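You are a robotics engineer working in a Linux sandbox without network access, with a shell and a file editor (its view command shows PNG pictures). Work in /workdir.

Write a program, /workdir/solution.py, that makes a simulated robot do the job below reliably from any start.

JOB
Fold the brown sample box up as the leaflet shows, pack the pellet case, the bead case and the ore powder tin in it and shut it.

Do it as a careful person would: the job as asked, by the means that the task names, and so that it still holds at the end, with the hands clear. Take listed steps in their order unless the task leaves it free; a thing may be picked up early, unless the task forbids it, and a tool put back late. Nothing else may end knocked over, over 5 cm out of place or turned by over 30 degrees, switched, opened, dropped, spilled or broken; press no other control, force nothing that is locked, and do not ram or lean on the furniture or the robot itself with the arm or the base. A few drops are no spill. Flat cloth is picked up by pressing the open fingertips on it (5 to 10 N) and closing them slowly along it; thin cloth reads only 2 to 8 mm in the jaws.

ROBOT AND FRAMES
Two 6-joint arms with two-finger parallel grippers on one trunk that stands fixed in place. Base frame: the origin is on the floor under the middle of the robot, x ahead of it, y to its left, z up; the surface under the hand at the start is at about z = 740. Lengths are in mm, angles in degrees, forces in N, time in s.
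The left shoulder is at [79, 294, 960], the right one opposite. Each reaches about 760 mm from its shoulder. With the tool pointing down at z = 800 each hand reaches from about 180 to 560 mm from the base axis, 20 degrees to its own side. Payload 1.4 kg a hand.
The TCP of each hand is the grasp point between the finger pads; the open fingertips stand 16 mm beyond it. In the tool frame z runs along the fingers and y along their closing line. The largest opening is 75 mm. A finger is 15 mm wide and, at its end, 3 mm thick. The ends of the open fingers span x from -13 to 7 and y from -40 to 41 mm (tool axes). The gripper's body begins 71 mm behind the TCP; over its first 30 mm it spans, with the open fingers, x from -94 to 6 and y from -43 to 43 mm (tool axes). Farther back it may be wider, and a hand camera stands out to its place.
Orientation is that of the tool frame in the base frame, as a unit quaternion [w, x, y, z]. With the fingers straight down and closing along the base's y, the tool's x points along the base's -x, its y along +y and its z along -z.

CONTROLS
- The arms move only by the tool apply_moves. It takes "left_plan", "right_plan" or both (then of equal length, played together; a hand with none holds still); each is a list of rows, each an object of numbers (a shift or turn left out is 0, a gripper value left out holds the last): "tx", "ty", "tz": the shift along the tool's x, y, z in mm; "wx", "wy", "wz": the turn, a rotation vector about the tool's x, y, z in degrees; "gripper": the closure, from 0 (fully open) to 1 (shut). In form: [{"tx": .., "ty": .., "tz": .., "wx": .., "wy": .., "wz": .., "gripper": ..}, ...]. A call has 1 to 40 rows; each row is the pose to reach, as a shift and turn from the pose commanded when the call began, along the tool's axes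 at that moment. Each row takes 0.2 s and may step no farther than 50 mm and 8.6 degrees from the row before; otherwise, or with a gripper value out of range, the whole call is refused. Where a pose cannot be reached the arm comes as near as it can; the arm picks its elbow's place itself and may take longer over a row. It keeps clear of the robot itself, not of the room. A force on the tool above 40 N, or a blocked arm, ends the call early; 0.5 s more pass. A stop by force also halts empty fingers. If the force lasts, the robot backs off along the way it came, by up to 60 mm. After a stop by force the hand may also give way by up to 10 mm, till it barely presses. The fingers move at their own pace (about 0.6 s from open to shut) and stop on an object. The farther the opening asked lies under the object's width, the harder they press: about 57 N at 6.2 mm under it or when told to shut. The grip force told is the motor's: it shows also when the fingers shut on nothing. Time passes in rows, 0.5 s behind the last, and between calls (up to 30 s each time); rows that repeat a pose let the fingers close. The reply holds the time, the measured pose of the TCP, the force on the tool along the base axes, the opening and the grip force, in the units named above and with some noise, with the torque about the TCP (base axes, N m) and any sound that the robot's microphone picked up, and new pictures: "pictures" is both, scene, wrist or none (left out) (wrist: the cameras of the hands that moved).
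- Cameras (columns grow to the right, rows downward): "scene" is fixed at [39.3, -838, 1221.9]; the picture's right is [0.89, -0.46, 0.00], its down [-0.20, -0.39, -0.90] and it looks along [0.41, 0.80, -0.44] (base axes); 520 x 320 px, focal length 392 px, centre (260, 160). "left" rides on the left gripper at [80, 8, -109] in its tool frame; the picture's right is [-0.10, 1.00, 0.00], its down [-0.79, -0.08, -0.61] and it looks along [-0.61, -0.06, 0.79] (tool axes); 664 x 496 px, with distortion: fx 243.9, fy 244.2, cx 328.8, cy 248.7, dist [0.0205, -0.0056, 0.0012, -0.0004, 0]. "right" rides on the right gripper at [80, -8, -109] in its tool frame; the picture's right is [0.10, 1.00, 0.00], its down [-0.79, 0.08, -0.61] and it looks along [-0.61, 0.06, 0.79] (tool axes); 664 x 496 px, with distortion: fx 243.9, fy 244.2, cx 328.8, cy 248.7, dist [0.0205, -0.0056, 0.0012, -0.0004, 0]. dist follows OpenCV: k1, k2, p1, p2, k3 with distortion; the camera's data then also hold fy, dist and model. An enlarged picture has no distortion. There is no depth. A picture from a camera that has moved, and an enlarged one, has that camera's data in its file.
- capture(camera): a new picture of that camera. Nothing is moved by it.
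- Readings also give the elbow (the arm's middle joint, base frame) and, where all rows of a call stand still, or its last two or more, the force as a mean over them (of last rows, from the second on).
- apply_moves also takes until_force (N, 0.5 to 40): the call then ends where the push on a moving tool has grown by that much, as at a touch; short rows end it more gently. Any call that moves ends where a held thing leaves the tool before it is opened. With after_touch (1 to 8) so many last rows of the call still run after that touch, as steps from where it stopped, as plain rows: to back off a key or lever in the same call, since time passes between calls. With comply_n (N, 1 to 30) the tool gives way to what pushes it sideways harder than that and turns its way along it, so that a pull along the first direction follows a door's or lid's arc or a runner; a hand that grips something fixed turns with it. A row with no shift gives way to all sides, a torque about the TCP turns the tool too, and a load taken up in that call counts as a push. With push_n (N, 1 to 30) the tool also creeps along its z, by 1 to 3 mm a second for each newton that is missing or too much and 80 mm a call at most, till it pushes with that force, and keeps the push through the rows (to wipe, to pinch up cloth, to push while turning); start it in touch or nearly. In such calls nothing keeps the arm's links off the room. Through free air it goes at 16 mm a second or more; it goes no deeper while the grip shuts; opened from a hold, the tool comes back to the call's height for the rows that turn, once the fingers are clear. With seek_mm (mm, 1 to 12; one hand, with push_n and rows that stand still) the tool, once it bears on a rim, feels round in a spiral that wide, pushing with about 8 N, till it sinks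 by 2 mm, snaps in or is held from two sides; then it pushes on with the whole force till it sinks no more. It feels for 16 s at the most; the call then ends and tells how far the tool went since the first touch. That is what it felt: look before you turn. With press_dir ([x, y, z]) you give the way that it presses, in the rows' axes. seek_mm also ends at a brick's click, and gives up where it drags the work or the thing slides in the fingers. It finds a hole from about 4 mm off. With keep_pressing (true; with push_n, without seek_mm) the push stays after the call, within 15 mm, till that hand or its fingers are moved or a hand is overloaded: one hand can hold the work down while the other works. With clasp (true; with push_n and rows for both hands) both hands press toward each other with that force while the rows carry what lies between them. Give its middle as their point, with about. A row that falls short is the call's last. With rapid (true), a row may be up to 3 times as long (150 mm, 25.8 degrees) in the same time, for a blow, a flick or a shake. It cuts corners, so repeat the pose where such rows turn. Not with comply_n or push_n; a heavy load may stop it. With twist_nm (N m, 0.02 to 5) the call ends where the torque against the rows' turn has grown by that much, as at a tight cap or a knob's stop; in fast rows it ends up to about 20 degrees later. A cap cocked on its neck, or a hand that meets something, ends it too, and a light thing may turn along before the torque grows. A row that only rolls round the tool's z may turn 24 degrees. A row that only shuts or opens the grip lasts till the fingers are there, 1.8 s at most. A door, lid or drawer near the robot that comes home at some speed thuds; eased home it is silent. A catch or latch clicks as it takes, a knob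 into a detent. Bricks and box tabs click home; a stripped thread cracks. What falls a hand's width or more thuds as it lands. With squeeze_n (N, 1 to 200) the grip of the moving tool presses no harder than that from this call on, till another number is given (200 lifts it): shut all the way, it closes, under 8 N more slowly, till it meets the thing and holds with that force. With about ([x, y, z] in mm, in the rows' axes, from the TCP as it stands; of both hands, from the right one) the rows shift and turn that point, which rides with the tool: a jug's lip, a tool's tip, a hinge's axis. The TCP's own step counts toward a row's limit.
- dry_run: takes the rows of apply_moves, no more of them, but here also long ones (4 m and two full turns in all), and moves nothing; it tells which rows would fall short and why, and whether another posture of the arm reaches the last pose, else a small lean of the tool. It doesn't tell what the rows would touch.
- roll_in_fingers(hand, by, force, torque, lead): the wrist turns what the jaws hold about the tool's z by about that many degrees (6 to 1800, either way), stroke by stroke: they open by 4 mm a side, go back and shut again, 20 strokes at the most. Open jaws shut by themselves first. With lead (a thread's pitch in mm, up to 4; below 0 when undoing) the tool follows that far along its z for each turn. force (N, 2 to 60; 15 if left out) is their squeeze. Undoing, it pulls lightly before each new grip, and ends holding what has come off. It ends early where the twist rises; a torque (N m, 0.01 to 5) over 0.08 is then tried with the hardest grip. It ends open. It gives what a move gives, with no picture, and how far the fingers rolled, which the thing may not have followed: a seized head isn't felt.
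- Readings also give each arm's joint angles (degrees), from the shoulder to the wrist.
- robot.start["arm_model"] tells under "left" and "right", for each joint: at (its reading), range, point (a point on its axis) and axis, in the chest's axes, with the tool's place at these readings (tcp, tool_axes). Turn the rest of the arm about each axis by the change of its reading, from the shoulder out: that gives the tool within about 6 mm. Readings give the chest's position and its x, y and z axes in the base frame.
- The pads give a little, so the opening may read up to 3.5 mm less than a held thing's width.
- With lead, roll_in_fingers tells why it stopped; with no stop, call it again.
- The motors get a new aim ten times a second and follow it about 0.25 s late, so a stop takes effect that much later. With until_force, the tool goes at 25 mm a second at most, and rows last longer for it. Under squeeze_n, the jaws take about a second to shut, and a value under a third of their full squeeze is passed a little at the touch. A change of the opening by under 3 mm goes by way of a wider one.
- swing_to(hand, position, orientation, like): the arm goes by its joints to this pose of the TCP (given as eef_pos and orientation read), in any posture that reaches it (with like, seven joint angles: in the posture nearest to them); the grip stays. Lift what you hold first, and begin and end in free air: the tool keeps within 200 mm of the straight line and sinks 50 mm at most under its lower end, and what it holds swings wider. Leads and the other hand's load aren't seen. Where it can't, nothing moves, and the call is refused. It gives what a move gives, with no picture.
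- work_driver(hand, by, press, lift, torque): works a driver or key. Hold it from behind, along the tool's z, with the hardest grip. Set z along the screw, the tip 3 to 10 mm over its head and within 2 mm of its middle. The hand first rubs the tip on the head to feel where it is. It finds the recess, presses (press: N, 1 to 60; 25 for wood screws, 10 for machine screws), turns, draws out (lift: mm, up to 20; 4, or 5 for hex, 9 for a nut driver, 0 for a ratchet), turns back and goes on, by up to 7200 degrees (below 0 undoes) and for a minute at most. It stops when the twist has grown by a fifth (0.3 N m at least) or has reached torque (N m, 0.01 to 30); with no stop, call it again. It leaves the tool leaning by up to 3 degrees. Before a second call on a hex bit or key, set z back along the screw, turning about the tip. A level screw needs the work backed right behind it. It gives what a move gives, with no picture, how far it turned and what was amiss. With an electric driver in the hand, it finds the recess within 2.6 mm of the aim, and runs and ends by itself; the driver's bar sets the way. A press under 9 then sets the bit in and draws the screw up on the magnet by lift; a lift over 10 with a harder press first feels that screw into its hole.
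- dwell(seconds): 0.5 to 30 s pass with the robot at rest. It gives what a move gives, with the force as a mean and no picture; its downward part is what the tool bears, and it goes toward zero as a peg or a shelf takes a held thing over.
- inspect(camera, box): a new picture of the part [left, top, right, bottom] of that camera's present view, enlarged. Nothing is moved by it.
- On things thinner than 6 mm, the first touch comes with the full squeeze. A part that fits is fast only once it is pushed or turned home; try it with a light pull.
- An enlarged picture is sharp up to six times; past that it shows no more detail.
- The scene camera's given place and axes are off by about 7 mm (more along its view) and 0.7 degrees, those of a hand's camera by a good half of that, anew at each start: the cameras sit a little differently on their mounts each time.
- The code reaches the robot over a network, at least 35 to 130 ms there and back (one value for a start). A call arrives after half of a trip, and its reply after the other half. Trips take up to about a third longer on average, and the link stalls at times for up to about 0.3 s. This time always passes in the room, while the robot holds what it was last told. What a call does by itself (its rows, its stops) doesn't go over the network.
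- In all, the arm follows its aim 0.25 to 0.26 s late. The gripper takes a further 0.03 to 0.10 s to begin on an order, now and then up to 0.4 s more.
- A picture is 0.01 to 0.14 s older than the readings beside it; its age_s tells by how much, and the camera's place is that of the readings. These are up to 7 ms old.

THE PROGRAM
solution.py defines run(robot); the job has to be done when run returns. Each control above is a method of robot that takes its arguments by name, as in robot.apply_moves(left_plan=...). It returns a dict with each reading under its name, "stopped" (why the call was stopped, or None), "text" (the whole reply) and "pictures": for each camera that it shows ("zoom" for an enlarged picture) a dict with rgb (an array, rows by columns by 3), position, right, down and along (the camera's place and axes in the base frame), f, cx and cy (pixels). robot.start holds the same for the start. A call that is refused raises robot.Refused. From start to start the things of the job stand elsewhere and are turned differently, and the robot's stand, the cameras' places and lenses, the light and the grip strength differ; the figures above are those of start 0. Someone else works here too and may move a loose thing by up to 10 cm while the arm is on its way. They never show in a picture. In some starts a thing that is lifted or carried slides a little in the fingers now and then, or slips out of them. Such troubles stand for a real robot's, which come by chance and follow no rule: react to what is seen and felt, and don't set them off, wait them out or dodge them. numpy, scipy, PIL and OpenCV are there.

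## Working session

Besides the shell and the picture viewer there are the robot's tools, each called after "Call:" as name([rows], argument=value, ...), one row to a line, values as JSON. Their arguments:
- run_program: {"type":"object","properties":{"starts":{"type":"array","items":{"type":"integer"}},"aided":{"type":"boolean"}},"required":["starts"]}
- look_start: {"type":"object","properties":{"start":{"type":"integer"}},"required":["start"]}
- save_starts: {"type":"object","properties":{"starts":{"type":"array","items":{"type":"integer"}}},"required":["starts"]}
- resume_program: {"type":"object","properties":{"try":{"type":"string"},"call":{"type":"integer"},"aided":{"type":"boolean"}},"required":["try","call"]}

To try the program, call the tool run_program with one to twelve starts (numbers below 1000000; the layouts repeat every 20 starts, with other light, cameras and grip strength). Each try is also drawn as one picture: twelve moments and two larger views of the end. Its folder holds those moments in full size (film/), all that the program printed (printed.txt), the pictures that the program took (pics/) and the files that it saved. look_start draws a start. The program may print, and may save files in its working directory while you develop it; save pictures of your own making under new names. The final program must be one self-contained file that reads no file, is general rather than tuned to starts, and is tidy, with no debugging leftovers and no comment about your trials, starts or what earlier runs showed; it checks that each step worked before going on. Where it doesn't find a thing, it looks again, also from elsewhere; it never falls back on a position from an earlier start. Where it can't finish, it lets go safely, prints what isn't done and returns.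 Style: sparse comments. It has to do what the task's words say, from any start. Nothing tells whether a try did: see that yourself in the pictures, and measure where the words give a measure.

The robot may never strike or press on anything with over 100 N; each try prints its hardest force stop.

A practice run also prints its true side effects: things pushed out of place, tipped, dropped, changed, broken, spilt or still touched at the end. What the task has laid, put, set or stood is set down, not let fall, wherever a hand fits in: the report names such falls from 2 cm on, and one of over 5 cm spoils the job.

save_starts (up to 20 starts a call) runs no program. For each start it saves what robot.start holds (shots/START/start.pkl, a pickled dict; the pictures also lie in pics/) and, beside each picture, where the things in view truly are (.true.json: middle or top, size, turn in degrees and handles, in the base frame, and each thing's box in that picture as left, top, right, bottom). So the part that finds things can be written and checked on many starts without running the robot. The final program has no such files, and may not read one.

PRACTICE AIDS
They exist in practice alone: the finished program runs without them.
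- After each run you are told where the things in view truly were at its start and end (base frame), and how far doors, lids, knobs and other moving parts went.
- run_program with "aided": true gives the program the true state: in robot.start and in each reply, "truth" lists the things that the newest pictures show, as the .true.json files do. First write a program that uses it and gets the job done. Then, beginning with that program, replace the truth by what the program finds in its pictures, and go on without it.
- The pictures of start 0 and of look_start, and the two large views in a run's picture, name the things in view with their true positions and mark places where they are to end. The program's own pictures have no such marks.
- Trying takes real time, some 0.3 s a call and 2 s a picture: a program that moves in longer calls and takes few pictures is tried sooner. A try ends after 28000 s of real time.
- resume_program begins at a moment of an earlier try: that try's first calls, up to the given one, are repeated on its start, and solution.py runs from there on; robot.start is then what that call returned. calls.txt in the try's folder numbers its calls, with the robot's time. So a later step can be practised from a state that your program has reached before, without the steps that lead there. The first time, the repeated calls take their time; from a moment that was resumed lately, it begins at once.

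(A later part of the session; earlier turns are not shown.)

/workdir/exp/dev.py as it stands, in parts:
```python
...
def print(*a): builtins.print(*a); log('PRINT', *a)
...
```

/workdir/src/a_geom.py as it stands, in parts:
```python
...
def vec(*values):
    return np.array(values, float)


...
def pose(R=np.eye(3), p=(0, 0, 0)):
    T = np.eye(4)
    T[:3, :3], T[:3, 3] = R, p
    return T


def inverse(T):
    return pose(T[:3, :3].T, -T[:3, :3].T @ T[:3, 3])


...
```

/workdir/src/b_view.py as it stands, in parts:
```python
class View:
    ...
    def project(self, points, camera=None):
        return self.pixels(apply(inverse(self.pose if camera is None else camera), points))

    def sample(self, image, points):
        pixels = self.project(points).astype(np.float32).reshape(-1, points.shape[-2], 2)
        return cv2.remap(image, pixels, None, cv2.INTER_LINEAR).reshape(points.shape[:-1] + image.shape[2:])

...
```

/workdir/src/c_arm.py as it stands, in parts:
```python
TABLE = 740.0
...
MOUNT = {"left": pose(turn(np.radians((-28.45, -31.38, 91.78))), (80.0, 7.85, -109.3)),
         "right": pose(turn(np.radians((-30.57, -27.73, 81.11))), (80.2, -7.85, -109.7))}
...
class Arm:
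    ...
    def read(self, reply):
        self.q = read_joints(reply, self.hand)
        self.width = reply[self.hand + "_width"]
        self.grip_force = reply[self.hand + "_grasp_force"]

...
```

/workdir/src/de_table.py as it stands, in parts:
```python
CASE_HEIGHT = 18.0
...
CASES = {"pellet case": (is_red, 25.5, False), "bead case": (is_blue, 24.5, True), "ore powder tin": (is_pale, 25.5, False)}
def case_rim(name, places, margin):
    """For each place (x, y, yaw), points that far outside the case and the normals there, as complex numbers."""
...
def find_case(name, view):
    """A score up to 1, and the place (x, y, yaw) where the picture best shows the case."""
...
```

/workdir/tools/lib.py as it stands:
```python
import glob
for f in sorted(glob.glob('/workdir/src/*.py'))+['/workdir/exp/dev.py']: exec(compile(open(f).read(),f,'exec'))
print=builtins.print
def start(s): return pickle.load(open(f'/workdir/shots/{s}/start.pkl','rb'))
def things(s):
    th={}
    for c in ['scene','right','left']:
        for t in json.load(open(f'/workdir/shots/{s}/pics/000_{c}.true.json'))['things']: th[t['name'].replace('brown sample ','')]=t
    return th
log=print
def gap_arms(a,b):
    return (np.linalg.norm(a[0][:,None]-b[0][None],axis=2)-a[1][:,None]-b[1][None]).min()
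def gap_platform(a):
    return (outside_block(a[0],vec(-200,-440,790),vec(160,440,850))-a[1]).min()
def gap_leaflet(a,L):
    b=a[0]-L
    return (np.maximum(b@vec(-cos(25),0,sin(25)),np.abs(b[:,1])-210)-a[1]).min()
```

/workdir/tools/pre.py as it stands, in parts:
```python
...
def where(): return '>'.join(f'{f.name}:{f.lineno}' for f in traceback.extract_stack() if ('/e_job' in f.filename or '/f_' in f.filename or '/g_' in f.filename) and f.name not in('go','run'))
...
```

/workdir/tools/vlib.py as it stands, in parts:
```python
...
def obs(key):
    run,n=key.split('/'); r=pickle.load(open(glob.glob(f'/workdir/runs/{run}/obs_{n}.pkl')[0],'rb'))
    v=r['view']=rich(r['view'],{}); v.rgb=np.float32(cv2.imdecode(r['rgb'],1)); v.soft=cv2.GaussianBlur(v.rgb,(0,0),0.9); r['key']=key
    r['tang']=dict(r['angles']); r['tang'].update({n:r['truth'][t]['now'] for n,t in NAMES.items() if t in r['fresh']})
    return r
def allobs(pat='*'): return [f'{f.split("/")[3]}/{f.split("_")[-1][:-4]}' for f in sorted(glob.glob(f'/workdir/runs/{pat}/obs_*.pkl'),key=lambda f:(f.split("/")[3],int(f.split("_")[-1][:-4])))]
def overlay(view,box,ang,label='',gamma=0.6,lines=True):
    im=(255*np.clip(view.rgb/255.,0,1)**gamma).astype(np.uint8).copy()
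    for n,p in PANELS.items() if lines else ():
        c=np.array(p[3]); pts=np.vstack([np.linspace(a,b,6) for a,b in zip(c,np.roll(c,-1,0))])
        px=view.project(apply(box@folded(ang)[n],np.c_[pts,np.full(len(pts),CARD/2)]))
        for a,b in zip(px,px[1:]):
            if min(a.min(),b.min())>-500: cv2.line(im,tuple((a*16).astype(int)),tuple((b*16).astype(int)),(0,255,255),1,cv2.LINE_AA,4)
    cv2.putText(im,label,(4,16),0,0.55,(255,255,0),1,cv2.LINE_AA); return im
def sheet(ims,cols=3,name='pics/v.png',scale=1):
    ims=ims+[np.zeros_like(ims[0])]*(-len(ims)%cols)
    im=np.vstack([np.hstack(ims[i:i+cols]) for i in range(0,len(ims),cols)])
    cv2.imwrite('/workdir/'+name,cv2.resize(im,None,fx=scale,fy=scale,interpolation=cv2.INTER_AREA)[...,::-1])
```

```bash
cd /workdir && cat exp/dev.py exp/full.py exp/a.py tools/mk.sh tools/sum.py tools/vlib.py tools/see.py
```

```text
import pickle, json, time, builtins, os, traceback, glob
np.set_printoptions(precision=1, suppress=True, linewidth=220)
def log(*a, file='out.txt'):
    for name in {file, 'all.txt'}:
        with open(name, 'a') as f: builtins.print(*a, file=f)
def print(*a): builtins.print(*a); log('PRINT', *a)
NAMES = {n: n.replace('far', 'left').replace('near', 'right').replace('wing', 'lid wing') for n in HINGES}
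NAMES.update(front='front wall', top='wall top', inner='inner wall', back='back wall', flap='lid flap')
def short(n): return n if ' ' not in n else ''.join(w[0] for w in n.split()).upper()
def truth(r):
    t = r.get('truth') or []
    t = t['things'] if isinstance(t, dict) else t
    return {x['name'].replace('brown sample box ', '').replace('brown sample ', ''): x for x in t}
class Spy:
    def __init__(self, robot, n=0):
        self._r, self.n, self.start, self.Refused, self.truth, self.last, self.fresh = robot, n, robot.start, robot.Refused, truth(robot.start), robot.start, {}
    def __getattr__(self, name):
        if name.startswith('_'): raise AttributeError(name)
        def call(**kw):
            r = getattr(self._r, name)(**kw)
            self.n += 1
            if 'time_s' in r:
                self.last = r
                other = [l for l in r['text'].split('\n') if not l.startswith(('left_', 'right_', 'chest', 'time_s', 'stops so far', 'stopped in')) and 'joints allow' not in l]
                if other or r['stopped']: log(f'   #{self.n} {caller()} >>', (r['stopped'] or '')[:120], str(other)[:200])
            if r.get('pictures'):
                self.fresh = truth(r); self.truth.update(self.fresh)
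            return r
        return call
def plain(o, memo):
    if isinstance(o, dict): return {k: plain(v, memo) for k, v in o.items() if k not in ('rgb', 'soft', 'robot', 'heard')}
    if isinstance(o, (list, tuple)): return type(o)(plain(v, memo) for v in o)
    if type(o).__name__ in globals() and hasattr(o, '__dict__'):
        if id(o) not in memo:
            memo[id(o)] = d = {'__c': type(o).__name__}
            d['d'] = plain(o.__dict__, memo)
        return memo[id(o)]
    return o
def rich(o, memo):
    if isinstance(o, dict) and '__c' in o:
        if id(o) not in memo:
            memo[id(o)] = x = object.__new__(globals()[o['__c']]); x.__dict__.update(rich(o['d'], memo))
        return memo[id(o)]
    if isinstance(o, dict): return {k: rich(v, memo) for k, v in o.items()}
    if isinstance(o, (list, tuple)): return type(o)(rich(v, memo) for v in o)
    return o
def loads(path): return rich(pickle.load(open(path, 'rb')), {})
def mark(job): pickle.dump(plain(job, {}), open(f'state_{job.body.robot.n}.pkl', 'wb'))
def arm_balls(self, q, width):
    T, points, axes = self.chain.forward(q)
    c, r = (x[:-1] for x in Way(T @ TIP, width).balls())
    roll = apply(T, (-44, 0, -166))
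    forearm = points[3] + np.linspace(0, 1, 8)[:, None] * (points[2] - points[3])
    return np.vstack([c, roll + 1.4 * (points[4] - roll), forearm]), np.r_[r, 42, np.full(8, 40)]
def arm_push(self):
    T, points, axes = self.chain.forward(self.q)
    levers = np.cross(axes, (T @ TIP)[:3, 3] - points) / 1000
    return np.linalg.lstsq(levers / (STIFFNESS * FRICTION)[:, None], (self.sent - self.q) / FRICTION, rcond=None)[0]
SKIP = {'call', 'caller', 'play', 'dev_play', 'move', 'go', 'swing', 'log', 'dev_observe', 'dev_measure', 'observe', 'dev_look', 'look', 'peek', '<lambda>', 'wrapped'}
def caller():
    f = [f for f in traceback.extract_stack() if f.name not in SKIP][-1]
    return f'{f.name}:{f.lineno}'
def state(spy, only=None):
    t = spy.fresh; b = t.get('box', {})
    return (f'box {b["centre"][0]:.0f},{b["centre"][1]:.0f},{(b["yaw"] + 360) % 360 - 180:.0f} t{b["tilt"]} ' if b else '') + ' '.join(f'{short(n)}={t[k]["now"]:.0f}' for n, k in NAMES.items() if k in t and abs(t[k]['now']) > 0.9 and (only is None or n in only))
def peek(job, cam):
    spy = job.body.robot; spy.capture(camera=cam); log(f'   #{spy.n} {caller()} PEEK', state(spy)); mark(job)
PEEK, JOB, FROM, UNTIL = {}, [], None, None
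def install():
    play, measure, look, locate, init, take, leaflet = Body.play, Sighting.measure, Body.look, Bench.locate, Bench.__init__, Calibration.solve, find_leaflet
    def dev_play(self, rows, **o):
        try: return play(self, rows, **o)
        finally:
            job = JOB[0]; c = caller()
            for h in rows if job.box is not None else ():
                a = self.arms[h]; Bi = inverse(job.box); T = Bi @ a.tip(); W = Bi @ a.way.T
                log(f'#{self.robot.n} t{self.robot.last["time_s"]:.0f}', c, h[0], T[:3, 3], 'e', T[:3, 3] - W[:3, 3], f'r{apart(T, W)[1]:.0f} F', (Bi[:3, :3] @ arm_push(a)).round(), f'w {a.width} g {a.grip_force:.0f}', 'ft', np.round(self.robot.last[h + '_ft_force']), file='all.txt')
            if c.split(':')[0] in PEEK: peek(job, PEEK[c.split(':')[0]])
    def dev_look(self, hand):
        v = look(self, hand); spy = self.robot; job = JOB[0]
        v.rec = dict(view=plain(v, {}), rgb=cv2.imencode('.png', np.uint8(np.clip(v.rgb + 0.5, 0, 255)))[1], hand=hand, box=job.box, angles=dict(job.angles), hinges=None, truth=dict(spy.truth), fresh=list(spy.fresh), where=caller())
        pickle.dump(v.rec, open(f'obs_{spy.n}.pkl', 'wb')); LAST[:] = [v.rec]; del v.rec
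        return v
    LAST = []
    def dev_measure(self, box, angles, hinges):
        r = B, A, share, doubt = measure(self, box, angles, hinges); spy = JOB[0].body.robot; b = spy.fresh.get('box')
        LAST[0]['hinges'] = hinges; pickle.dump(LAST[0], open(f'obs_{spy.n}.pkl', 'wb'))
        err = table_place(B) - vec(*b['centre'][:2], (b['yaw'] + 360) % 360 - 180) if b else ''
        T = {n: spy.fresh[k]['now'] for n, k in NAMES.items() if k in spy.fresh}
        log(f'#{spy.n} t{spy.last["time_s"]:.0f} {caller()} {self.view.hand[0]}', table_place(B), 'e', err, f'tilt{b["tilt"]}' if b and b['tilt'] else '', f's{share:.2f} d{doubt:.1f}',
            *[f'{short(n)}={A[n]:.0f}' + (f'({T[n]:.0f})' if n in T else '') for n in HINGES if n in hinges or abs(T.get(n, A[n]) - A[n]) > 6])
        return r
    def dev_locate(self, name, views):
        locate(self, name, views); t = self.body.robot.truth.get(name)
        log(f'#{self.body.robot.n} t{self.body.robot.last["time_s"]:.0f}', name, self.cases[name], 'e', self.cases[name][:2] - t['centre'][:2] if t else '', 'uv', apply(inverse(self.box), (*self.cases[name][:2], TABLE))[:2]); mark(self)
    def dev_solve(self, *a):
        t0 = time.process_time(); r = take(self, *a); log('calib', r[1][-1], 'miss', r[2], f'{time.process_time() - t0:.0f}s'); return r
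    def dev_init(self, robot):
        if FROM:
            self.__dict__.update(loads(glob.glob(f'/workdir/runs/{FROM[0]}*/state_{FROM[1]}.pkl')[0]).__dict__); self.body.robot = Spy(robot, FROM[1])
        else: init(self, Spy(robot))
        JOB[:] = [self]
    observe = Bench.observe
    def dev_observe(self, *a, **k):
        r = observe(self, *a, **k); mark(self); return r
    Body.play, Sighting.measure, Body.look, Bench.locate, Bench.__init__, Calibration.solve, Bench.observe = dev_play, dev_measure, dev_look, dev_locate, dev_init, dev_solve, dev_observe
    order = STEPS
    def wrap(name):
        f = getattr(Packer, name)
        def wrapped(self):
            if FROM and order.index(name) < order.index(FROM[2]) or UNTIL and order.index(name) > order.index(UNTIL): return
            mark(self); log(f'== {name} #{self.body.robot.n} t{self.body.robot.last["time_s"]:.0f} {time.strftime("%T")}', self.leaflet if name == 'clear_room' else '')
            try: return f(self)
            except Trouble:
                FAILS.append(name)
                if len(FAILS) > MAXFAIL:
                    log(traceback.format_exc()[-160:]); peek(self, 'scene'); raise Enough
                raise
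        setattr(Packer, name, wrapped)
    for name in order: wrap(name)
class Enough(Exception): pass
STEPS = 'look_round clear_room look_closely raise_sides fold_ears fold_front raise_lid_rim raise_back pack shut_lid'.split()
FAILS, MAXFAIL = [], 3
real_run = run
def run(robot):
    install()
    try: real_run(robot)
    except Enough: return
    except Exception: log(traceback.format_exc()[-1500:]); return
    peek(JOB[0], 'scene'); log('END', time.strftime('%T'))
MAXFAIL = 5
FROM, UNTIL, MAXFAIL = ('056_start11', 78, 'raise_sides'), 'raise_sides', 0
def stroke(self, name, P0=10, P=18, S=11, steps=False, speed=40, pull=6):
    a = self.arms['right']; spy = self.body.robot
    def say(tag, look=True):
        if look: spy.capture(camera='right')
        T = inverse(jaws.frame) @ a.tip(); tips = sorted([apply(T, (0, s * a.width / 2, 0))[::2] for s in (-1, 1)], key=lambda p: p[0])
        log(' ', tag, *tips, 'w', a.width, 'g', a.grip_force, 'ft', np.round(spy.last['right_ft_force']), state(spy, [name]) if look else '')
    log(name, P0, P, S, speed)
    out, up = self.edge(name)
    length, bite = np.hypot(out, up), min(up + 1, 42)
    inside, level = 70 - out, -3 if up < 5 else -1
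    jaws = self.straddle(name, inside, level)
    try:
        self.go('right', [jaws.at(inside, CARD, level, 74, 74, P0)] + [jaws.at(inside, CARD, level, 70, 0, P0, pull=-P0 / 6)] * 3, squeeze_n=5); say('pinch', 0)
        def stage(tilt, press):
            lead = np.degrees(np.arcsin((d * sin(tilt) + bite) / length))
            return jaws.at(d, CARD, tilt, d * cos(tilt) + length * cos(lead), 0, press, pull=-press / pull)
        d = a.width - out
        self.go('right', stage(1, P)); say('press', 0)
        if steps:
            for t in (1, 7, 14, 21, 28, 35, 42): self.go('right', stage(t, P), squeeze_n=S, speed=speed); say(t)
        else: self.go('right', [stage(t, P) for t in (1, 2, 12, 22, 32, 42)], squeeze_n=S, speed=speed); say('end')
        self.go("right", [jaws.at(10, CARD + 2, 42, 74, 74), jaws.at(10, CARD + 4, 42, 74), jaws.at(inside, 70, 0, 74)], speed=80)
    except Trouble: self.let_go()
    spy.capture(camera='right'); b = spy.truth['box']; self.angles[name] = spy.truth[NAMES[name]]['now']
    self.box = on_table(vec(*b['centre'][:2], b['yaw'] + 180) + OFF); log('  rest', self.angles[name])
def raise_sides(self):
    global OFF
    spy = self.body.robot; self.body.swing(right=self.vantage('right')); self.observe('right'); b = spy.truth['box']
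    OFF = table_place(self.box) - vec(*b['centre'][:2], b['yaw'] + 180)
    stroke(self, 'far side', steps=True)
    stroke(self, 'far wing')
    self.body.swing(right=Jaws(self, 'right', 'flap').at(20, 70, 0, 74, 74))
    stroke(self, 'flap', S=17, speed=50)
Folder.raise_sides = raise_sides
#!/bin/bash
cd /workdir; cat src/*.py exp/dev.py exp/$1.py > solution.py; python3 -m py_compile solution.py; date +%T
# compact summary of the last batch of runs (or of the given pattern)
import sys,glob,re
ds=sorted(glob.glob('/workdir/runs/*')); pat=sys.argv[1] if len(sys.argv)>1 else ds[-1].split('/')[-1][:3]
for d in [d for d in ds if d.split('/')[-1].startswith(pat)]:
    out=[d.split('/')[-1]]
    try: L=open(d+'/out.txt').read().split('\n')
    except FileNotFoundError: L=open(d+'/printed.txt').read().split('\n')
    for l in L:
        if l.startswith('=='): w=l.split(); out.append(f'\n {w[1]} {w[2]} {w[3]}'+(''.join(' '+x for x in w[5:] if x!='['))+':')
        elif l.startswith('calib'): out.append('cal%.1f'%max(map(float,re.search(r'miss \[(.*)\]',l)[1].split())))
        elif m:=re.match(r'(#\d+) t\d+ (\w+):\d+ . \[(.*?)\] e (\[.*?\])?(.*)s(\d\.\d\d) d([\d.inf]+)(.*)',l):
            e=[float(x) for x in m[4][1:-1].split()] if m[4] else [0]
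            s=(m[8].strip() or m[2][:5])+m[5].strip()
            if float(m[6])<0.84 or float(m[7])>3 or max(map(abs,e))>9: s+=f'!{m[1]} s{m[6]} d{m[7]} e{e}'
            out.append(s+',')
        elif m:=re.match(r'(#\d+) t\d+ (\w+).*?\[(.*?)\] e (\[.*?\])?.*uv \[(.*)\]',l):
            e=[float(x) for x in m[4][1:-1].split()] if m[4] else [0]; uv=[round(float(x)) for x in m[5].split()]
            out.append(m[2][:4]+(str(uv) if max(map(abs,uv))<100 else '')+(f'!{m[1]} e{e}' if max(map(abs,e))>9 else '')+',')
        elif l.strip(): out.append('<'+re.sub(r'\(the readings.*|While .*?:|stopped in |the force on the tool ','',l.strip())[:150]+'>')
    print(*out)
exec(open('/workdir/tools/lib.py').read())
def obs(key):
    run,n=key.split('/'); r=pickle.load(open(glob.glob(f'/workdir/runs/{run}/obs_{n}.pkl')[0],'rb'))
    v=r['view']=rich(r['view'],{}); v.rgb=np.float32(cv2.imdecode(r['rgb'],1)); v.soft=cv2.GaussianBlur(v.rgb,(0,0),0.9); r['key']=key
    r['tang']=dict(r['angles']); r['tang'].update({n:r['truth'][t]['now'] for n,t in NAMES.items() if t in r['fresh']})
    return r
def allobs(pat='*'): return [f'{f.split("/")[3]}/{f.split("_")[-1][:-4]}' for f in sorted(glob.glob(f'/workdir/runs/{pat}/obs_*.pkl'),key=lambda f:(f.split("/")[3],int(f.split("_")[-1][:-4])))]
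def overlay(view,box,ang,label='',gamma=0.6,lines=True):
    im=(255*np.clip(view.rgb/255.,0,1)**gamma).astype(np.uint8).copy()
    for n,p in PANELS.items() if lines else ():
        c=np.array(p[3]); pts=np.vstack([np.linspace(a,b,6) for a,b in zip(c,np.roll(c,-1,0))])
        px=view.project(apply(box@folded(ang)[n],np.c_[pts,np.full(len(pts),CARD/2)]))
        for a,b in zip(px,px[1:]):
            if min(a.min(),b.min())>-500: cv2.line(im,tuple((a*16).astype(int)),tuple((b*16).astype(int)),(0,255,255),1,cv2.LINE_AA,4)
    cv2.putText(im,label,(4,16),0,0.55,(255,255,0),1,cv2.LINE_AA); return im
def sheet(ims,cols=3,name='pics/v.png',scale=1):
    ims=ims+[np.zeros_like(ims[0])]*(-len(ims)%cols)
    im=np.vstack([np.hstack(ims[i:i+cols]) for i in range(0,len(ims),cols)])
    cv2.imwrite('/workdir/'+name,cv2.resize(im,None,fx=scale,fy=scale,interpolation=cv2.INTER_AREA)[...,::-1])
# python3 tools/see.py run/n[:hinge=deg,...] ... : re-measures and draws
import sys
exec(open('/workdir/tools/vlib.py').read())
ims=[]
for a in sys.argv[1:]:
    k,*o=a.split(':'); r=obs(k); ang=dict(r['angles'])
    if o: ang.update({x.split('=')[0]:float(x.split('=')[1]) for x in o[0].split(',') if x})
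    if r['hinges'] is None: ims.append(overlay(r['view'],r['box'],ang,k,lines=False)); continue
    t=time.time(); B,A,s,d=Sighting(r['view']).measure(r['box'],ang,() if o else r['hinges'])
    print(k,r['where'],table_place(B),f's{s:.2f} d{d:.1f} {time.time()-t:.1f}s',*[f'{short(n)}={A[n]:.0f}({r["tang"][n]:.0f})' for n in HINGES if A[n]])
    ims.append(overlay(r['view'],B,A,k))
sheet(ims,min(len(ims),2 if len(ims)<5 else 3),scale=1 if len(ims)<5 else 0.75)
```

```bash
cd /workdir && cat src/b_view.py src/dd_track.py && sed -n 1,75p src/d_calib.py
```

```text
class View:
    """A hand camera's picture, with its lens and its place."""

    def __init__(self, picture, arm):
        self.hand, self.q, self.heading, self.width, self.pose = arm.hand, arm.q, arm.heading, arm.width, arm.camera()
        self.rgb = np.array(picture["rgb"], np.float32)
        grey = self.rgb[-96:-6, 260:400].mean((0, 1)) + 1  # the gripper's body gives the white balance
        self.rgb *= grey[1] / grey
        self.soft = cv2.GaussianBlur(self.rgb, (0, 0), 0.9)
        self.f = vec(picture["f"], picture.get("fy", picture["f"]))
        self.centre = vec(picture["cx"], picture["cy"]) - 0.5
        self.dist = np.array(picture.get("dist", np.zeros(5)), float)

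    def pixels(self, points):
        """Pixels of points given in the camera's frame."""
        xy = np.clip(points[..., :2] / np.maximum(points[..., 2:], 1.0), -2, 2)
        x, y = xy[..., 0], xy[..., 1]
        k1, k2, p1, p2 = self.dist[:4]
        r2 = np.minimum(x * x + y * y, 3.5)
        gain = 1 + k1 * r2 + k2 * r2 * r2
        bent = np.stack([x * gain + 2 * p1 * x * y + p2 * (r2 + 2 * x * x),
                         y * gain + p1 * (r2 + 2 * y * y) + 2 * p2 * x * y], -1)
        return np.where(points[..., 2:] > 1.0, bent * self.f + self.centre, -1e3)

    def project(self, points, camera=None):
        return self.pixels(apply(inverse(self.pose if camera is None else camera), points))

    def sample(self, image, points):
        pixels = self.project(points).astype(np.float32).reshape(-1, points.shape[-2], 2)
        return cv2.remap(image, pixels, None, cv2.INTER_LINEAR).reshape(points.shape[:-1] + image.shape[2:])

    def inside(self, pixels, margin=0):
        height, width = self.rgb.shape[:2]
        return ((pixels >= margin) & (pixels <= vec(width, height) - 1 - margin)).all(-1)


def panel_bounds(corners):
    """Half planes (a, b, c) whose common part is the panel."""
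    corners = np.array(corners, float)
    steps = np.roll(corners, -1, axis=0) - corners
    normals = steps[:, ::-1] * (1, -1) / np.linalg.norm(steps, axis=1)[:, None]
    return np.resize(np.column_stack([normals, -(normals @ corners.T).max(1)]), (8, 3))


BOUNDS = np.array([panel_bounds(panel[3]) for panel in PANELS.values()])
RIMS = {name: [np.pad(part, ((0, 0), (0, 1))) for part in along_edges(np.array(panel[3], float), 5)] for name, panel in PANELS.items()}


class Sighting:
    """Measures the partly folded box in one picture."""

    def __init__(self, view):
        self.view, soft = view, view.soft
        self.card = np.where(is_card(soft), 1, -1.0 * (is_table(soft) | (soft.min(2) > 90))).astype(np.float32)
        self.slopes = [cv2.Sobel(np.log(soft + 12), cv2.CV_32F, 1 - k, k) / 8 for k in (0, 1)]

    def depths(self, frames, points):
        """Where the line of sight through each point first meets a panel, as a share of the way to the point."""
        back = np.array([inverse(T)[:3] for T in frames.values()])
        eye = back @ self.view.pose[:, 3]
        rays = np.einsum("pij,nj->npi", back[:, :, :3], points - self.view.pose[:3, 3])
        share = (CARD / 2 - eye[:, 2]) / (rays[..., 2] + 1e-9)
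        spots = eye[:, :2] + rays[..., :2] * share[..., None]
        within = (np.einsum("pkj,npj->npk", BOUNDS[..., :2], spots) + BOUNDS[..., 2] < 0.5).all(2)
        return np.where(within & (share > 0), share, np.inf).min(1)

    def rims(self, box, angles, names):
        """Points along the rims of those panels, and how the camera sees them."""
        frames = {name: box @ T for name, T in folded(angles).items()}
        T = np.concatenate([[frames[name]] * len(RIMS[name][0]) for name in names])
        flat, tangents = (np.vstack([RIMS[name][k] for name in names]) for k in (0, 1))
        middle = np.einsum("nij,nj->ni", T[:, :3, :3], flat + CARD / 2 * Z) + T[:, :3, 3]
        tangents, normals = np.einsum("nij,nj->ni", T[:, :3, :3], tangents), T[:, :3, 2]
        outward, sight = np.cross(tangents, normals), middle - self.view.pose[:3, 3]
        distance = np.linalg.norm(sight, axis=1)
        aside = np.cross(tangents, sight)
        sense = np.sign((aside * outward).sum(1))[:, None]
        length = np.linalg.norm(aside, axis=1)
        aside *= sense / length[:, None]
        skin = normals * np.sign((aside * normals).sum(1))[:, None] * CARD / 2
        beyond = middle + skin + aside * (1 + distance[:, None] / 80)
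        seen = (self.depths(frames, middle + skin) > 1 - 4 / distance) & self.view.inside(self.view.project(middle), 5)
        return SimpleNamespace(outer=middle + skin, inner=middle - skin, within=middle - 4 * outward, beyond=beyond,
                               tangents=tangents * np.sign((sight * normals).sum(1))[:, None], weight=seen * length / distance ** 2,
                               free=seen & np.isinf(self.depths(frames, beyond)),
                               panel=np.concatenate([[name] * len(RIMS[name][0]) for name in names]))

    def support(self, box, angles, names):
        """How well the picture bears out those panels' rims."""
        rims = self.rims(box, angles, names)
        normals = self.view.project(rims.beyond) - self.view.project(rims.outer)
        normals /= np.linalg.norm(normals, axis=1, keepdims=True) + 1e-9
        both = np.array([rims.outer, rims.inner])
        slope = sum(self.view.sample(self.slopes[k], both) * normals[:, k, None] for k in (0, 1))
        edge = np.tanh(np.abs(slope).mean(2) / 0.05).mean(0)
        within, beyond = self.view.sample(self.card, np.array([rims.within, rims.beyond]))
        worth = np.maximum(within, 0) * (edge - 0.4) + np.minimum(within, 0) - 0.5 * rims.free * np.maximum(beyond, 0)
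        return rims.weight @ worth

    def scan(self, box, angles, name, hinges):
        """The best support for a panel and those that hang on it, and the angles of the given hinges among them."""
        names, choices = borne_by(name, hinges), np.arange(-30.5 if name.endswith(" ear") else 0.5, 112, 1.5)
        peaks = [(0.0, {})]
        if name in hinges:
            supports = ndimage.gaussian_filter1d([self.support(box, {**angles, name: choice}, names) for choice in choices], 0.7)
            supports -= 1e-4 * np.minimum(np.abs(choices - angles[name]), 20)
            tops = np.flatnonzero(supports == ndimage.maximum_filter1d(supports, 5))
            peaks = [(supports[k], {name: float(choices[k])}) for k in sorted(tops, key=lambda k: -supports[k])[:3]]
        results = []
        for support, found in peaks:
            for child in hinges:
                if PANELS[child][0] in names:
                    more, others = self.scan(box, {**angles, **found}, child, hinges)
                    support, found = support + more, {**found, **others}
            results.append((support, found))
        return max(results, key=lambda result: result[0])

    def search(self, box, angles):
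        """The place near the given one where the box covers most card and least table."""
        frames = folded(angles)
        points = np.vstack([apply(frames[name], 0.9 * flat[::4] + 0.1 * flat.mean(0)) for name, (flat, _) in RIMS.items()])
        shifts = np.mgrid[-130:131:8, -130:131:8, 0:1].reshape(3, -1).T
        turns = [box @ pose(about(Z, yaw)) for yaw in range(-24, 25, 4)]
        scores = np.array([self.view.sample(self.card, apply(T, points) + shifts[:, None]).sum(1) for T in turns])
        i, j = np.unravel_index(scores.argmax(), scores.shape)
        return pose(p=shifts[j]) @ turns[i]

    def fit(self, box, angles, names, reaches, loose=()):
        """Draws the outline of those panels to where card meets table: place, angles, share of the outline found, doubt in mm."""
        camera = self.view.pose
        spread = np.r_[15, 15, 4, 0.7, 0.7, 0.7, 0.2, 0.2, 0.2, [5 if name in loose else 2 if angles[name] else 0.2 for name in HINGES]]

        def state(x):
            x = x * spread
            return box @ nudge((x[0], x[1], 0, 0, 0, x[2])), camera @ nudge(x[3:9]) @ inverse(camera), {
                name: angles[name] + change for name, change in zip(HINGES, x[9:])}

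        def frames(x):
            place, error, bent = state(x)
            return {name: error @ place @ T for name, T in folded(bent).items()}
        x, steps = np.zeros(len(spread)), np.eye(len(spread))
        for reach in reaches:
            place, error, bent = state(x)
            rims = self.rims(error @ place, bent, names)
            if rims.free.sum() < 10:
                return box, angles, 0.0, np.inf
            points, panels = rims.outer[rims.free], rims.panel[rims.free]
            pixels, normals, gaps, good = card_border(self.view, camera, points, rims.tangents[rims.free], reach)
            now, J = frames(x), []
            for step in steps:
                then, moved = frames(x + step / 100), points.copy()
                for name in set(panels):
                    moved[panels == name] = apply(then[name] @ inverse(now[name]), points[panels == name])
                J.append(((self.view.project(moved) - pixels) * normals).sum(1) * 100)
            J, change, left = np.array(J), np.zeros(len(x)), gaps
            for scale in np.linspace(reach, max(0.7, reach / 8), 8):
                weights = good / (1 + (left / scale) ** 2) ** 2 / (2 * scale) ** 2
                information = (J * weights) @ J.T + steps
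                change = np.linalg.solve(information, (J * weights) @ gaps - x)
                left = gaps - change @ J
            x += change
        within, beyond = self.view.sample(self.card, np.array([rims.within, rims.beyond]))[:, rims.free]
        found = good & (np.abs(left) < 2)
        missed = ~found & ((within < -0.5) | (beyond > 0.5))
        doubt = np.sqrt(np.diag(np.linalg.inv(information))[:3]) * spread[:3] * (1, 1, 2)
        place, _, bent = state(x)
        return place, {name: angles[name] and bent[name] for name in HINGES}, found.sum() / (found.sum() + missed.sum() + 3), doubt.max()

    def measure(self, box, angles, hinges):
        """Place, angles, share of the outline found and doubt; the given hinges may have moved by any amount."""
        steady, reaches = borne_by("floor", hinges), (24, 14, 8, 4)
        place, _, share, doubt = self.fit(box, angles, steady, reaches)
        if doubt > 4:
            steady = list(PANELS)
            place, _, share, _ = self.fit(box, angles, steady, reaches)
        if share < 0.75:
            other, _, better, _ = self.fit(self.search(box, angles), angles, steady, reaches)
            place = other if better > share + 0.1 else place
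        return self.fit(place, {**angles, **self.scan(place, angles, "floor", hinges)[1]}, list(PANELS), (6, 3, 2), hinges)


CELL = 5.0
GRID = np.stack(np.meshgrid(np.arange(0, 900, CELL), np.arange(-850, 500, CELL), [TABLE], indexing="ij"), -1)[:, :, 0]
# Half of the flat blank's outline in the box frame (origin under the floor's middle, y toward the front wall).
HALF_OUTLINE = np.array([
    (0, 199.2), (28, 199.2), (31, 202.1), (63, 202.1), (66, 199.2), (78.1, 199.2), (80.9, 148.6), (81, 143), (87, 143),
    (87.5, 145.2), (124.5, 145.2), (134.6, 125.2), (134.6, 85.5), (136.5, 85.5), (136.5, -85.5), (134.6, -85.5),
    (134.6, -125.2), (124.5, -145.2), (87.5, -145.2), (86, -149), (97.8, -156), (109.4, -170), (118.1, -185),
    (124, -197.5), (124, -284.8), (80, -302.3), (80, -309), (74.5, -309), (62.8, -353.5), (0, -353.5)])
OUTLINE = np.vstack([HALF_OUTLINE, HALF_OUTLINE[-2:0:-1] * (-1, 1)])
# One finger's outline as its hand camera sees it, in the tool frame with the jaws shut.
FINGER_OUTLINE = np.array([(6.81, 22.82, -51), (6.37, 6.99, -12.17), (6.08, 2.35, 15.19), (5.26, -0.04, 15.61),
                           (-6.79, -0.44, 14.52), (-46.21, 1.57, -31)])


def along_edges(corners, spacing, margin=3.0):
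    """Points along a closed polygon, with the direction of their edges."""
    points, directions = [], []
    for a, b in zip(corners, np.roll(corners, -1, axis=0)):
        length = np.linalg.norm(b - a)
        if length > 2 * margin + 2:
            for s in np.linspace(margin, length - margin, max(2, int(length / spacing))):
                points.append(a + s * unit(b - a))
                directions.append(unit(b - a))
    return np.array(points), np.array(directions)


def across(view, camera, points, directions, reach):
    """Colour profiles across projected edges: pixels, normals, offsets along the normals, colours."""
    pixels = view.project(points, camera)
    tangents = view.project(points + directions, camera) - pixels
    tangents /= np.linalg.norm(tangents, axis=1, keepdims=True) + 1e-9
    normals = np.column_stack([-tangents[:, 1], tangents[:, 0]])
    offsets = np.arange(-reach - 4, reach + 4.01, 0.25)
    colours = 0
    for side in (-1, 0, 1):
        at = (pixels[:, None] + normals[:, None] * offsets[:, None] + side * tangents[:, None]).astype(np.float32)
        colours = colours + cv2.remap(view.rgb, at[..., 0], at[..., 1], cv2.INTER_LINEAR, borderMode=cv2.BORDER_REPLICATE) / 3
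    return pixels, normals, offsets, colours


def is_card(rgb):
    r, g, b = np.moveaxis(np.asarray(rgb, float) + 3, -1, 0)
    return (r > 18) & (r > 1.08 * g) & (r < 1.7 * g) & (g > 1.12 * b) & (r > 1.35 * b) & (r / g < 1.12 * g / b)


def is_table(rgb):
    r, g, b = np.moveaxis(np.asarray(rgb, float), -1, 0)
    return (g > 1.1 * r + 1.5) & (g > b)


def card_border(view, camera, points, directions, reach):
    """Pixels and normals of an outline, how far along the normals card meets table, and where that was found."""
    pixels, normals, offsets, colours = across(view, camera, points, directions, reach)
    slope = ndimage.gaussian_filter1d(colours[..., 0] - colours[..., 1], 4, axis=1, order=1)
    slope *= is_card(np.roll(colours, -14, axis=1)) & is_table(np.roll(colours, 14, axis=1))
    slope, offsets = slope[:, 16:-16], offsets[16:-16]
    return pixels, normals, offsets[slope.argmax(1)], (slope.max(1) > 0.6) & view.inside(pixels, 6)


def measure_mount(view):
    """The hand camera's offset on its mount, from the open fingers' outline, with the root of its information."""
    points, directions = [], []
    for side in (-1, 1):
        corners = (FINGER_OUTLINE + (0, view.width / 2, 0)) * (1, side, 1)
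        for a, b, shares in zip(corners, corners[1:], (np.linspace(0.15, 0.92, 14), np.linspace(0.1, 0.9, 10), [0.5] * 3,
                                                       (0.3, 0.5, 0.7), np.linspace(0.1, 0.9, 10))):
            points += [a + s * (b - a) for s in shares]
            directions += [side * unit(b - a)] * len(shares)
    points, directions, x = np.array(points), np.array(directions), np.zeros(6)
    every = np.arange(len(points))
    for reach in (12, 6, 3, 2):
        pixels, normals, offsets, colours = across(view, MOUNT[view.hand] @ nudge(x), points, directions, reach)
        slope = ndimage.gaussian_filter1d(colours.mean(2), 3, axis=1, order=1)
```

```bash
cd /workdir && cat > tools/seecase.py <<'EOF'
# python3 tools/seecase.py name run/n ...
import sys
exec(open('/workdir/tools/vlib.py').read())
name=[n for n in CASES if sys.argv[1] in n][0]; ims=[]
for k in sys.argv[2:]:
    r=obs(k); v=r['view']; s,p=find_case(name,v); t=r['truth'][name]['centre']
    im=overlay(v,r['box'],r['angles'],k)
    for place,col in ((p,(255,0,0)),(vec(t[0],t[1],r['truth'][name]['yaw']),(0,255,0))):
        if place is None: continue
        f=case_rim(name,place[None],0)[0][0]
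        for z in (0,18):
            for px in v.project(np.c_[f.real,f.imag,np.full(len(f),TABLE+z)]): cv2.circle(im,tuple(px.round().astype(int)),1,col,-1)
    print(k,r['where'],round(s,2),p,t,'cam',v.pose[:3,3],'q',v.q,name in r['fresh']); ims.append(im)
sheet(ims,min(len(ims),2 if len(ims)<5 else 3),scale=1 if len(ims)<5 else 0.75)
EOF
python3 tools/seecase.py tin 056_start20/359 056_start20/376; grep -n "tin" runs/056_start20/out.txt | head; grep -E "^#(35[5-9]|36[0-9]) " runs/056_start20/all.txt | cut -c1-170
```

```text
056_start20/359 bring:1387 0.8 [593.8 162.4   0. ] [607.0, 152.0, 749.0] cam [574.2 268.6 893.8] q [ 11.5  75.3  17.8  74.1  64.1 -62.6] True
056_start20/376 bring:1387 1.0 [597.4 150.6   0. ] [619.0, 150.0, 749.0] cam [474.2 160.3 921.7] q [16.6 68.1 30.7 66.3 95.  10.1] True
5:#12 t20 ore powder tin [608.4 148.4   0. ] e [ 1.4 -3.6] uv [238.3 215.5]
75:#359 t816 ore powder tin [593.8 162.4   0. ] e [-13.2  10.4] uv [205.1 256.9]
76:#363 t824 ore powder tin [591. 152.   0.] e [-16.   0.] uv [202.1 246.6]
77:#367 t829 ore powder tin [591. 152.   0.] e [-16.   0.] uv [202.1 246.6]
78:PRINT While packing the cases: the left hand does not hold the ore powder tin.
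80:#376 t844 ore powder tin [600.4 150.6   0. ] e [-18.6   0.6] uv [211.5 245. ]
81:PRINT While packing the cases: the left hand does not hold the ore powder tin.
83:#385 t860 ore powder tin [604.  151.4   0. ] e [-26.    1.4] uv [215.1 245.8]
87:#392 t870 ore powder tin [598.4 155.    0. ] e [-31.6   5. ] uv [209.6 249.5]
88:PRINT While packing the cases: the left hand does not hold the ore powder tin.
#355 t810 travel:918 l [-12.6  59.3 147.3] e [-2.6 -0.7 -2.7] r1 F [0. 0. 1.] w 1.3 g 0 ft [-2.  1. -1.]
#356 t810 pack:1447 l [392.9 -97.8   0.9] e [ 2.9 -3.8 -0.1]  s0.79 d1.1 flap=90(84)
#357 t814 travel:918 l [ 91.7 239.8  86.3] e [-1.8 -3.1 -3.7] r1 F [-0.  1.  3.] w 75.0 g 0 ft [ 5. -1. -1.]
#358 t816 travel:920 l [212.6 236.4  82.3] e [-7.4 -4.4 -7.7] r0 F [-2.  2.  5.] w 75.0 g 0 ft [-2. -1. -0.]
#359 t816 ore powder tin [593.8 162.4   0. ] e [-13.2  10.4] uv [205.1 256.9]
#360 t818 travel:917 l [ 87.6 243.4  82.5] e [-6.   0.6 -7.5] r1 F [-0.  1.  2.] w 75.0 g 0 ft [ 4. -0. -2.]
#361 t822 travel:918 l [ 94.9 256.2  87.9] e [ 1.  -2.6 -2.1] r1 F [0. 1. 0.] w 75.0 g 0 ft [-0.  1.  2.]
#362 t824 travel:920 l [197.2 252.1  82.1] e [-7.9 -4.8 -7.9] r1 F [-1.  1.  3.] w 75.0 g 0 ft [-5.  0. -0.]
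#363 t824 ore powder tin [591. 152.   0.] e [-16.   0.] uv [202.1 246.6]
#364 t826 travel:917 l [ 89.8 258.7  85.5] e [-4.1 -0.  -4.5] r1 F [-0.  0.  3.] w 75.0 g 0 ft [ 3. -2. -1.]
#365 t827 travel:918 l [ 91.9 248.1  87.6] e [-1.8 -0.3 -2.4] r0 F [-0.  0.  1.] w 75.0 g 0 ft [0. 0. 0.]
#366 t829 travel:920 l [194.  242.4  82.9] e [-8.1 -4.2 -7.1] r2 F [-1.  1.  2.] w 75.0 g 0 ft [-8.  2. -0.]
#367 t829 ore powder tin [591. 152.   0.] e [-16.   0.] uv [202.1 246.6]
#368 t831 carry:1396 l [198.9 241.5   5.2] e [-3.2 -5.1 -0.8] r1 F [-0.  1. -1.] w 75.0 g 0 ft [-1.  0.  1.]
#369 t835 carry:1397 l [199.8 242.4   4.3] e [-2.3 -4.2 -1.7] r1 F [ 0.  0. -2.] w 0.0 g 32 ft [-2.  1.  3.]
```

View /workdir/pics/v.png

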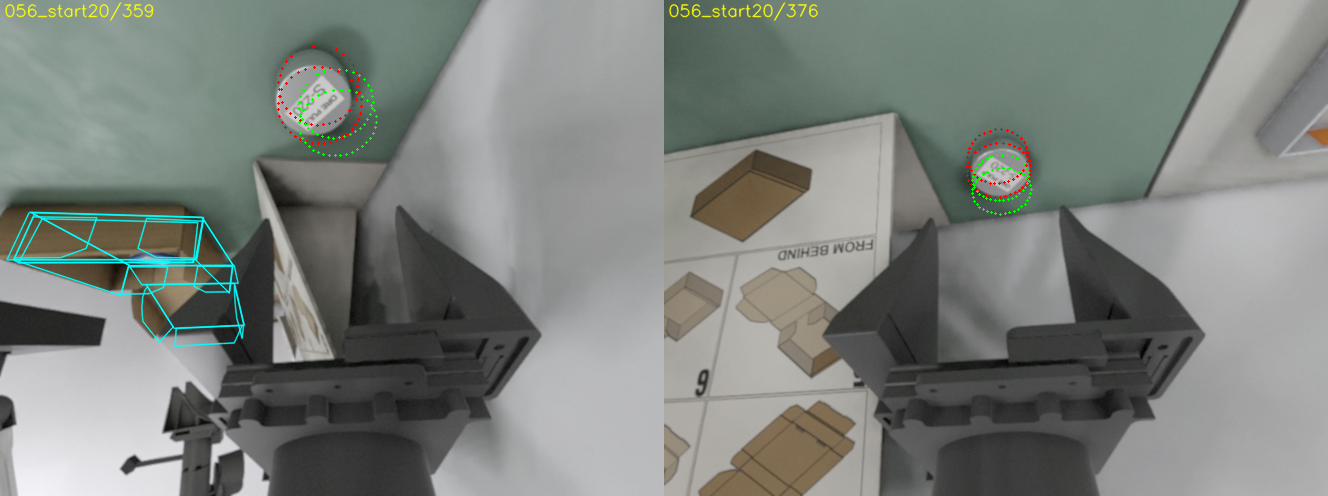

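```bash
cd /workdir && sed -n 76,200p src/d_calib.py
```

```text
        best = slope[:, 16:-16].argmax(1) + 16
        found, good = pixels + normals * offsets[best, None], slope[every, best] > 1.0

        def misfit(x):
            gaps = ((view.project(points, MOUNT[view.hand] @ nudge(x)) - found) * normals).sum(1)
            return np.r_[gaps[good] / 0.3, x / ERROR_SPREAD[1]]
        x = least_squares(misfit, x, loss="soft_l1").x
    return x


def from_above(view, height=TABLE):
    """The picture's colours at the points of GRID; black where it doesn't show them."""
    return view.sample(view.soft, GRID + (0, 0, height - TABLE))


def best_match(evidence, outline, yaws):
    """Score and pose at which an outline covers most evidence, with least just around it."""
    best = (-np.inf, None)
    for yaw in yaws:
        shape = np.zeros((171, 171), np.uint8)
        cv2.fillPoly(shape, [np.round((outline @ about(Z, yaw)[:2, :2].T)[:, ::-1] / CELL + 85).astype(np.int32)], 1)
        kernel = 2 * shape.astype(np.float32) - cv2.dilate(shape, np.ones((11, 11), np.uint8))
        score = cv2.filter2D(np.float32(evidence), -1, kernel, borderType=cv2.BORDER_CONSTANT) / shape.sum()
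        cell = np.unravel_index(score.argmax(), score.shape)
        if score[cell] > best[0]:
            best = score[cell], pose(about(Z, yaw), GRID[cell])
    return best


def search_blank(views):
    """The flat blank's rough place."""
    evidence = sum(np.where(is_card(colours), 1, -1.0 * (colours.max(2) > 60)) for colours in map(from_above, views))
    return best_match(evidence, OUTLINE, range(-60, 61, 3))[1]


def camera_over_blank(view, guess):
    """The camera's pose in the flat blank's frame, with its covariance, or None."""
    flat, directions = along_edges(OUTLINE, 4)
    directions = np.column_stack([directions, np.zeros(len(flat))])
    near = ((guess[:2, 3] - flat) * np.cross(Z, directions)[:, :2]).sum(1) > 0
    points = np.column_stack([flat, np.where(near, CARD / 2, CARD)])
    x = np.zeros(6)
    for reach in (30, 20, 12, 6, 3, 2):
        pixels, normals, gaps, good = card_border(view, guess @ nudge(x), points, directions, reach)
        found = pixels + normals * gaps[:, None]
        if good.sum() < 50:
            return None

        def misfit(x):
            gaps = ((view.project(points, guess @ nudge(x)) - found) * normals).sum(1)
            return np.r_[(gaps / np.where(near, 1.0, 0.35))[good], x / vec(20, 20, 20, 5, 5, 5) * max(1, reach / 2)]
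        fit = least_squares(misfit, x, loss="soft_l1")
        x = fit.x
    if np.median(np.abs(fit.fun)) > 1:
        return None
    return guess @ nudge(x), 4 * np.linalg.inv(fit.jac.T @ fit.jac)


def on_table(x):
    return pose(about(Z, x[2]), (x[0], x[1], TABLE))


def table_place(T):
    return vec(T[0, 3], T[1, 3], np.degrees(np.arctan2(T[1, 0], T[0, 0])))


class Calibration:
    """Fits both arms' errors to pictures of the flat blank."""

    def __init__(self, arms):
        self.arms, self.sights, self.places = arms, [], []
        self.mounts = {hand: [] for hand in HANDS}

    def take(self, views):
        """Returns the blank's pose and corrects the views' places, or returns None if they don't agree."""
        blank, sights = search_blank(views), []
        for view in views:
            self.mounts[view.hand].append(measure_mount(view))
            seen = (camera_over_blank(view, inverse(blank) @ view.pose)
                    or camera_over_blank(view, inverse(search_blank([view])) @ view.pose))
            if seen:
                spread = seen[1] + np.diag(vec(0.25, 0.25, 0.25, 0.06, 0.06, 0.06) ** 2)
                sights.append((view, len(self.places), seen[0], np.linalg.inv(np.linalg.cholesky(spread))))
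        places = self.places + [table_place(blank)]
        while len(sights) > 0.7 * len(views):
            errors, places, misses = self.solve(self.sights + sights, places)
            if misses[-len(sights):].max() < 2.5:
                self.sights, self.places = self.sights + sights, list(places)
                for hand in HANDS:
                    self.arms[hand].errors = errors[hand]
                for view in views:
                    view.pose = self.camera(view, errors)
                return on_table(places[-1])
            sights.pop(misses[-len(sights):].argmax())
        return None

    def camera(self, view, errors):
        arm = self.arms[view.hand]
        return arm.tool(view.q, view.heading, errors[view.hand]) @ arm.mount(errors[view.hand])

    def solve(self, sights, guesses):
        tips = vec((0, -OPEN / 2, 16), (0, OPEN / 2, 16))
        seen_tips = {hand: apply(inverse(MOUNT[hand] @ nudge(np.median(self.mounts[hand], axis=0))), tips) for hand in HANDS}

        def unpack(x):
            return dict(zip(HANDS, ERROR_MEAN + x[:72].reshape(2, 6, 6) * ERROR_SPREAD)), x[72:].reshape(-1, 3)

        def misfit(x):
            errors, places = unpack(x)
            parts = []
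            for view, place, seen, weight in sights:
                gap = inverse(on_table(places[place]) @ seen) @ self.camera(view, errors)
                parts.append(weight @ np.r_[gap[:3, 3], np.degrees(cv2.Rodrigues(gap[:3, :3])[0][:, 0])])
            for hand, arm in self.arms.items():
                parts.append(((apply(inverse(arm.mount(errors[hand])), tips) - seen_tips[hand]) / (0.3, 0.3, 0.8)).ravel())
            return np.concatenate(parts + [x[:72], (places - guesses).ravel() / 100])
        known = [(self.arms[hand].errors - ERROR_MEAN) / ERROR_SPREAD for hand in HANDS]
        fit = least_squares(misfit, np.r_[np.ravel(known), np.ravel(guesses)], ftol=1e-3, max_nfev=12)
        return *unpack(fit.x), np.sqrt((fit.fun[:6 * len(sights)].reshape(-1, 6) ** 2).mean(1))
```

```bash
cd /workdir && cat > tools/t30.py <<'EOF'
exec(open('/workdir/tools/vlib.py').read())
def fit3(name, view, place):
    own = np.float32(CASES[name][0](view.soft))
    def share(image, places, margin, outline=True):
        flat, normals = case_rim(name, places[:, :3], margin)
        low = outline & (((complex(*view.pose[:2, 3]) - flat) / normals).real > 0)
        return view.sample(image, np.stack([flat.real, flat.imag, TABLE + places[:, 3:] + np.where(low, 2, CASE_HEIGHT)], -1)).mean(1)
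    ray = (place[:2] - view.pose[:2, 3]) / (TABLE + 10 - view.pose[2, 3])
    s = 0.6*np.arange(-4, 5); res = []
    for dz in np.arange(-36, 30, 1.5):
        places = np.r_[place[:2] + ray * dz, place[2], dz] + np.stack(np.meshgrid(s, s, 0, 0), -1).reshape(-1, 4)
        sc = sum(share(own, places, -m) - share(own, places, m) for m in (0.5, 1, 2, 3))
        res.append((sc.max(), places[sc.argmax()]))
    return max(res, key=lambda r: r[0])
for k in allobs('05[46]*'):
    r = pickle.load(open(f'/workdir/runs/{k.split("/")[0]}/obs_{k.split("/")[1]}.pkl', 'rb'))
    if r['where'][:5] not in ('bring', 'carry', 'draw_'): continue
    r = obs(k); v = r['view']; tip = (v.pose @ inverse(MOUNT['left']))[:2, 3]
    name = min(CASES, key=lambda n: np.linalg.norm(tip - r['truth'][n]['centre'][:2]))
    s, p = find_case(name, v); t = vec(*r['truth'][name]['centre'][:2])
    sc, q = fit3(name, v, p)
    print(k[4:], name[:4], f'{s:.2f}', t, 'e', p[:2] - t, f'| {sc:.1f}', q[:2] - t, q[3])
EOF
python3 tools/t30.py
```

```text
start2/14 pell 1.00 [437. 143.] e [-3.6 -1.6] | 3.6 [ 0.2 -3.5] -4.5
start2/20 pell 1.00 [510. 141.] e [-3.6 -2.2] | 3.5 [ 0.3 -3.6] -6.0
start2/23 ore  1.00 [486.  36.] e [-4.6  1.2] | 2.3 [ 5.7 -7.2] -15.0
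start2/29 ore  1.00 [555.  80.] e [-5.4 -0.4] | 2.8 [ 4.7 -8.7] -16.5
start11/14 pell 1.00 [523.  84.] e [-17.4  -5.6] | 3.6 [-10.8  -9. ] -9.0
start11/20 pell 1.00 [540. 105.] e [-15.4  -8.6] | 3.6 [-10.  -11.4] -7.5
start11/22 bead 1.00 [426.  79.] e [-13.   -4.6] | 2.7 [-15.3  -3.1] 3.0
start11/28 bead 0.92 [578. 166.] e [-13.6 -11.2] | 2.7 [-15.1 -11.3] 1.5
start11/31 ore  1.00 [346.  37.] e [-14.4  -3.6] | 2.5 [-9.  -9.4] -7.5
start11/41 ore  1.00 [356.  35.] e [-15.6  -2.4] | 2.0 [-15.   -2.4] 0.0
start11/47 ore  1.00 [596.  58.] e [-19.  -6.] | 2.1 [-14.2  -8.3] -6.0
start20/348 bead 1.00 [542. 243.] e [ 5.2 -3. ] | 2.7 [ 1.6 -5.3] 4.5
start20/354 bead 1.00 [ 389. -134.] e [ 4.  -5.4] | 2.8 [ 2.3 -2.6] 3.0
start20/359 ore  0.80 [607. 152.] e [-13.2  10.4] | 1.9 [-10.7 -17.4] -36.0
start20/363 ore  1.00 [607. 152.] e [-16.    1.2] | 2.1 [10.  -5.3] -36.0
start20/367 ore  1.00 [607. 152.] e [-19.   -0.6] | 2.1 [-9.3 -0.6] -12.0
start20/376 ore  1.00 [619. 150.] e [-21.6   0.6] | 2.0 [-10.1   0.4] -13.5
start20/385 ore  0.94 [630. 150.] e [-26.6   1.4] | 2.0 [-14.2   1. ] -21.0
start20/392 ore  0.78 [630. 150.] e [-31.6   5. ] | 1.8 [-7.9  2. ] -36.0
start20/401 ore  1.00 [634. 151.] e [-33.   2.] | 2.0 [-21.7   1.1] -13.5
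start6/628 bead 1.00 [547. 154.] e [-10.   1.] | 2.9 [-11.3   0.3] 1.5
start6/634 bead 1.00 [ 400. -129.] e [-9.4 -1. ] | 2.9 [-9.4 -1. ] 0.0
start6/638 ore  1.00 [256. 234.] e [-14.6   3. ] | 2.3 [-4.3 -2.1] -13.5
```

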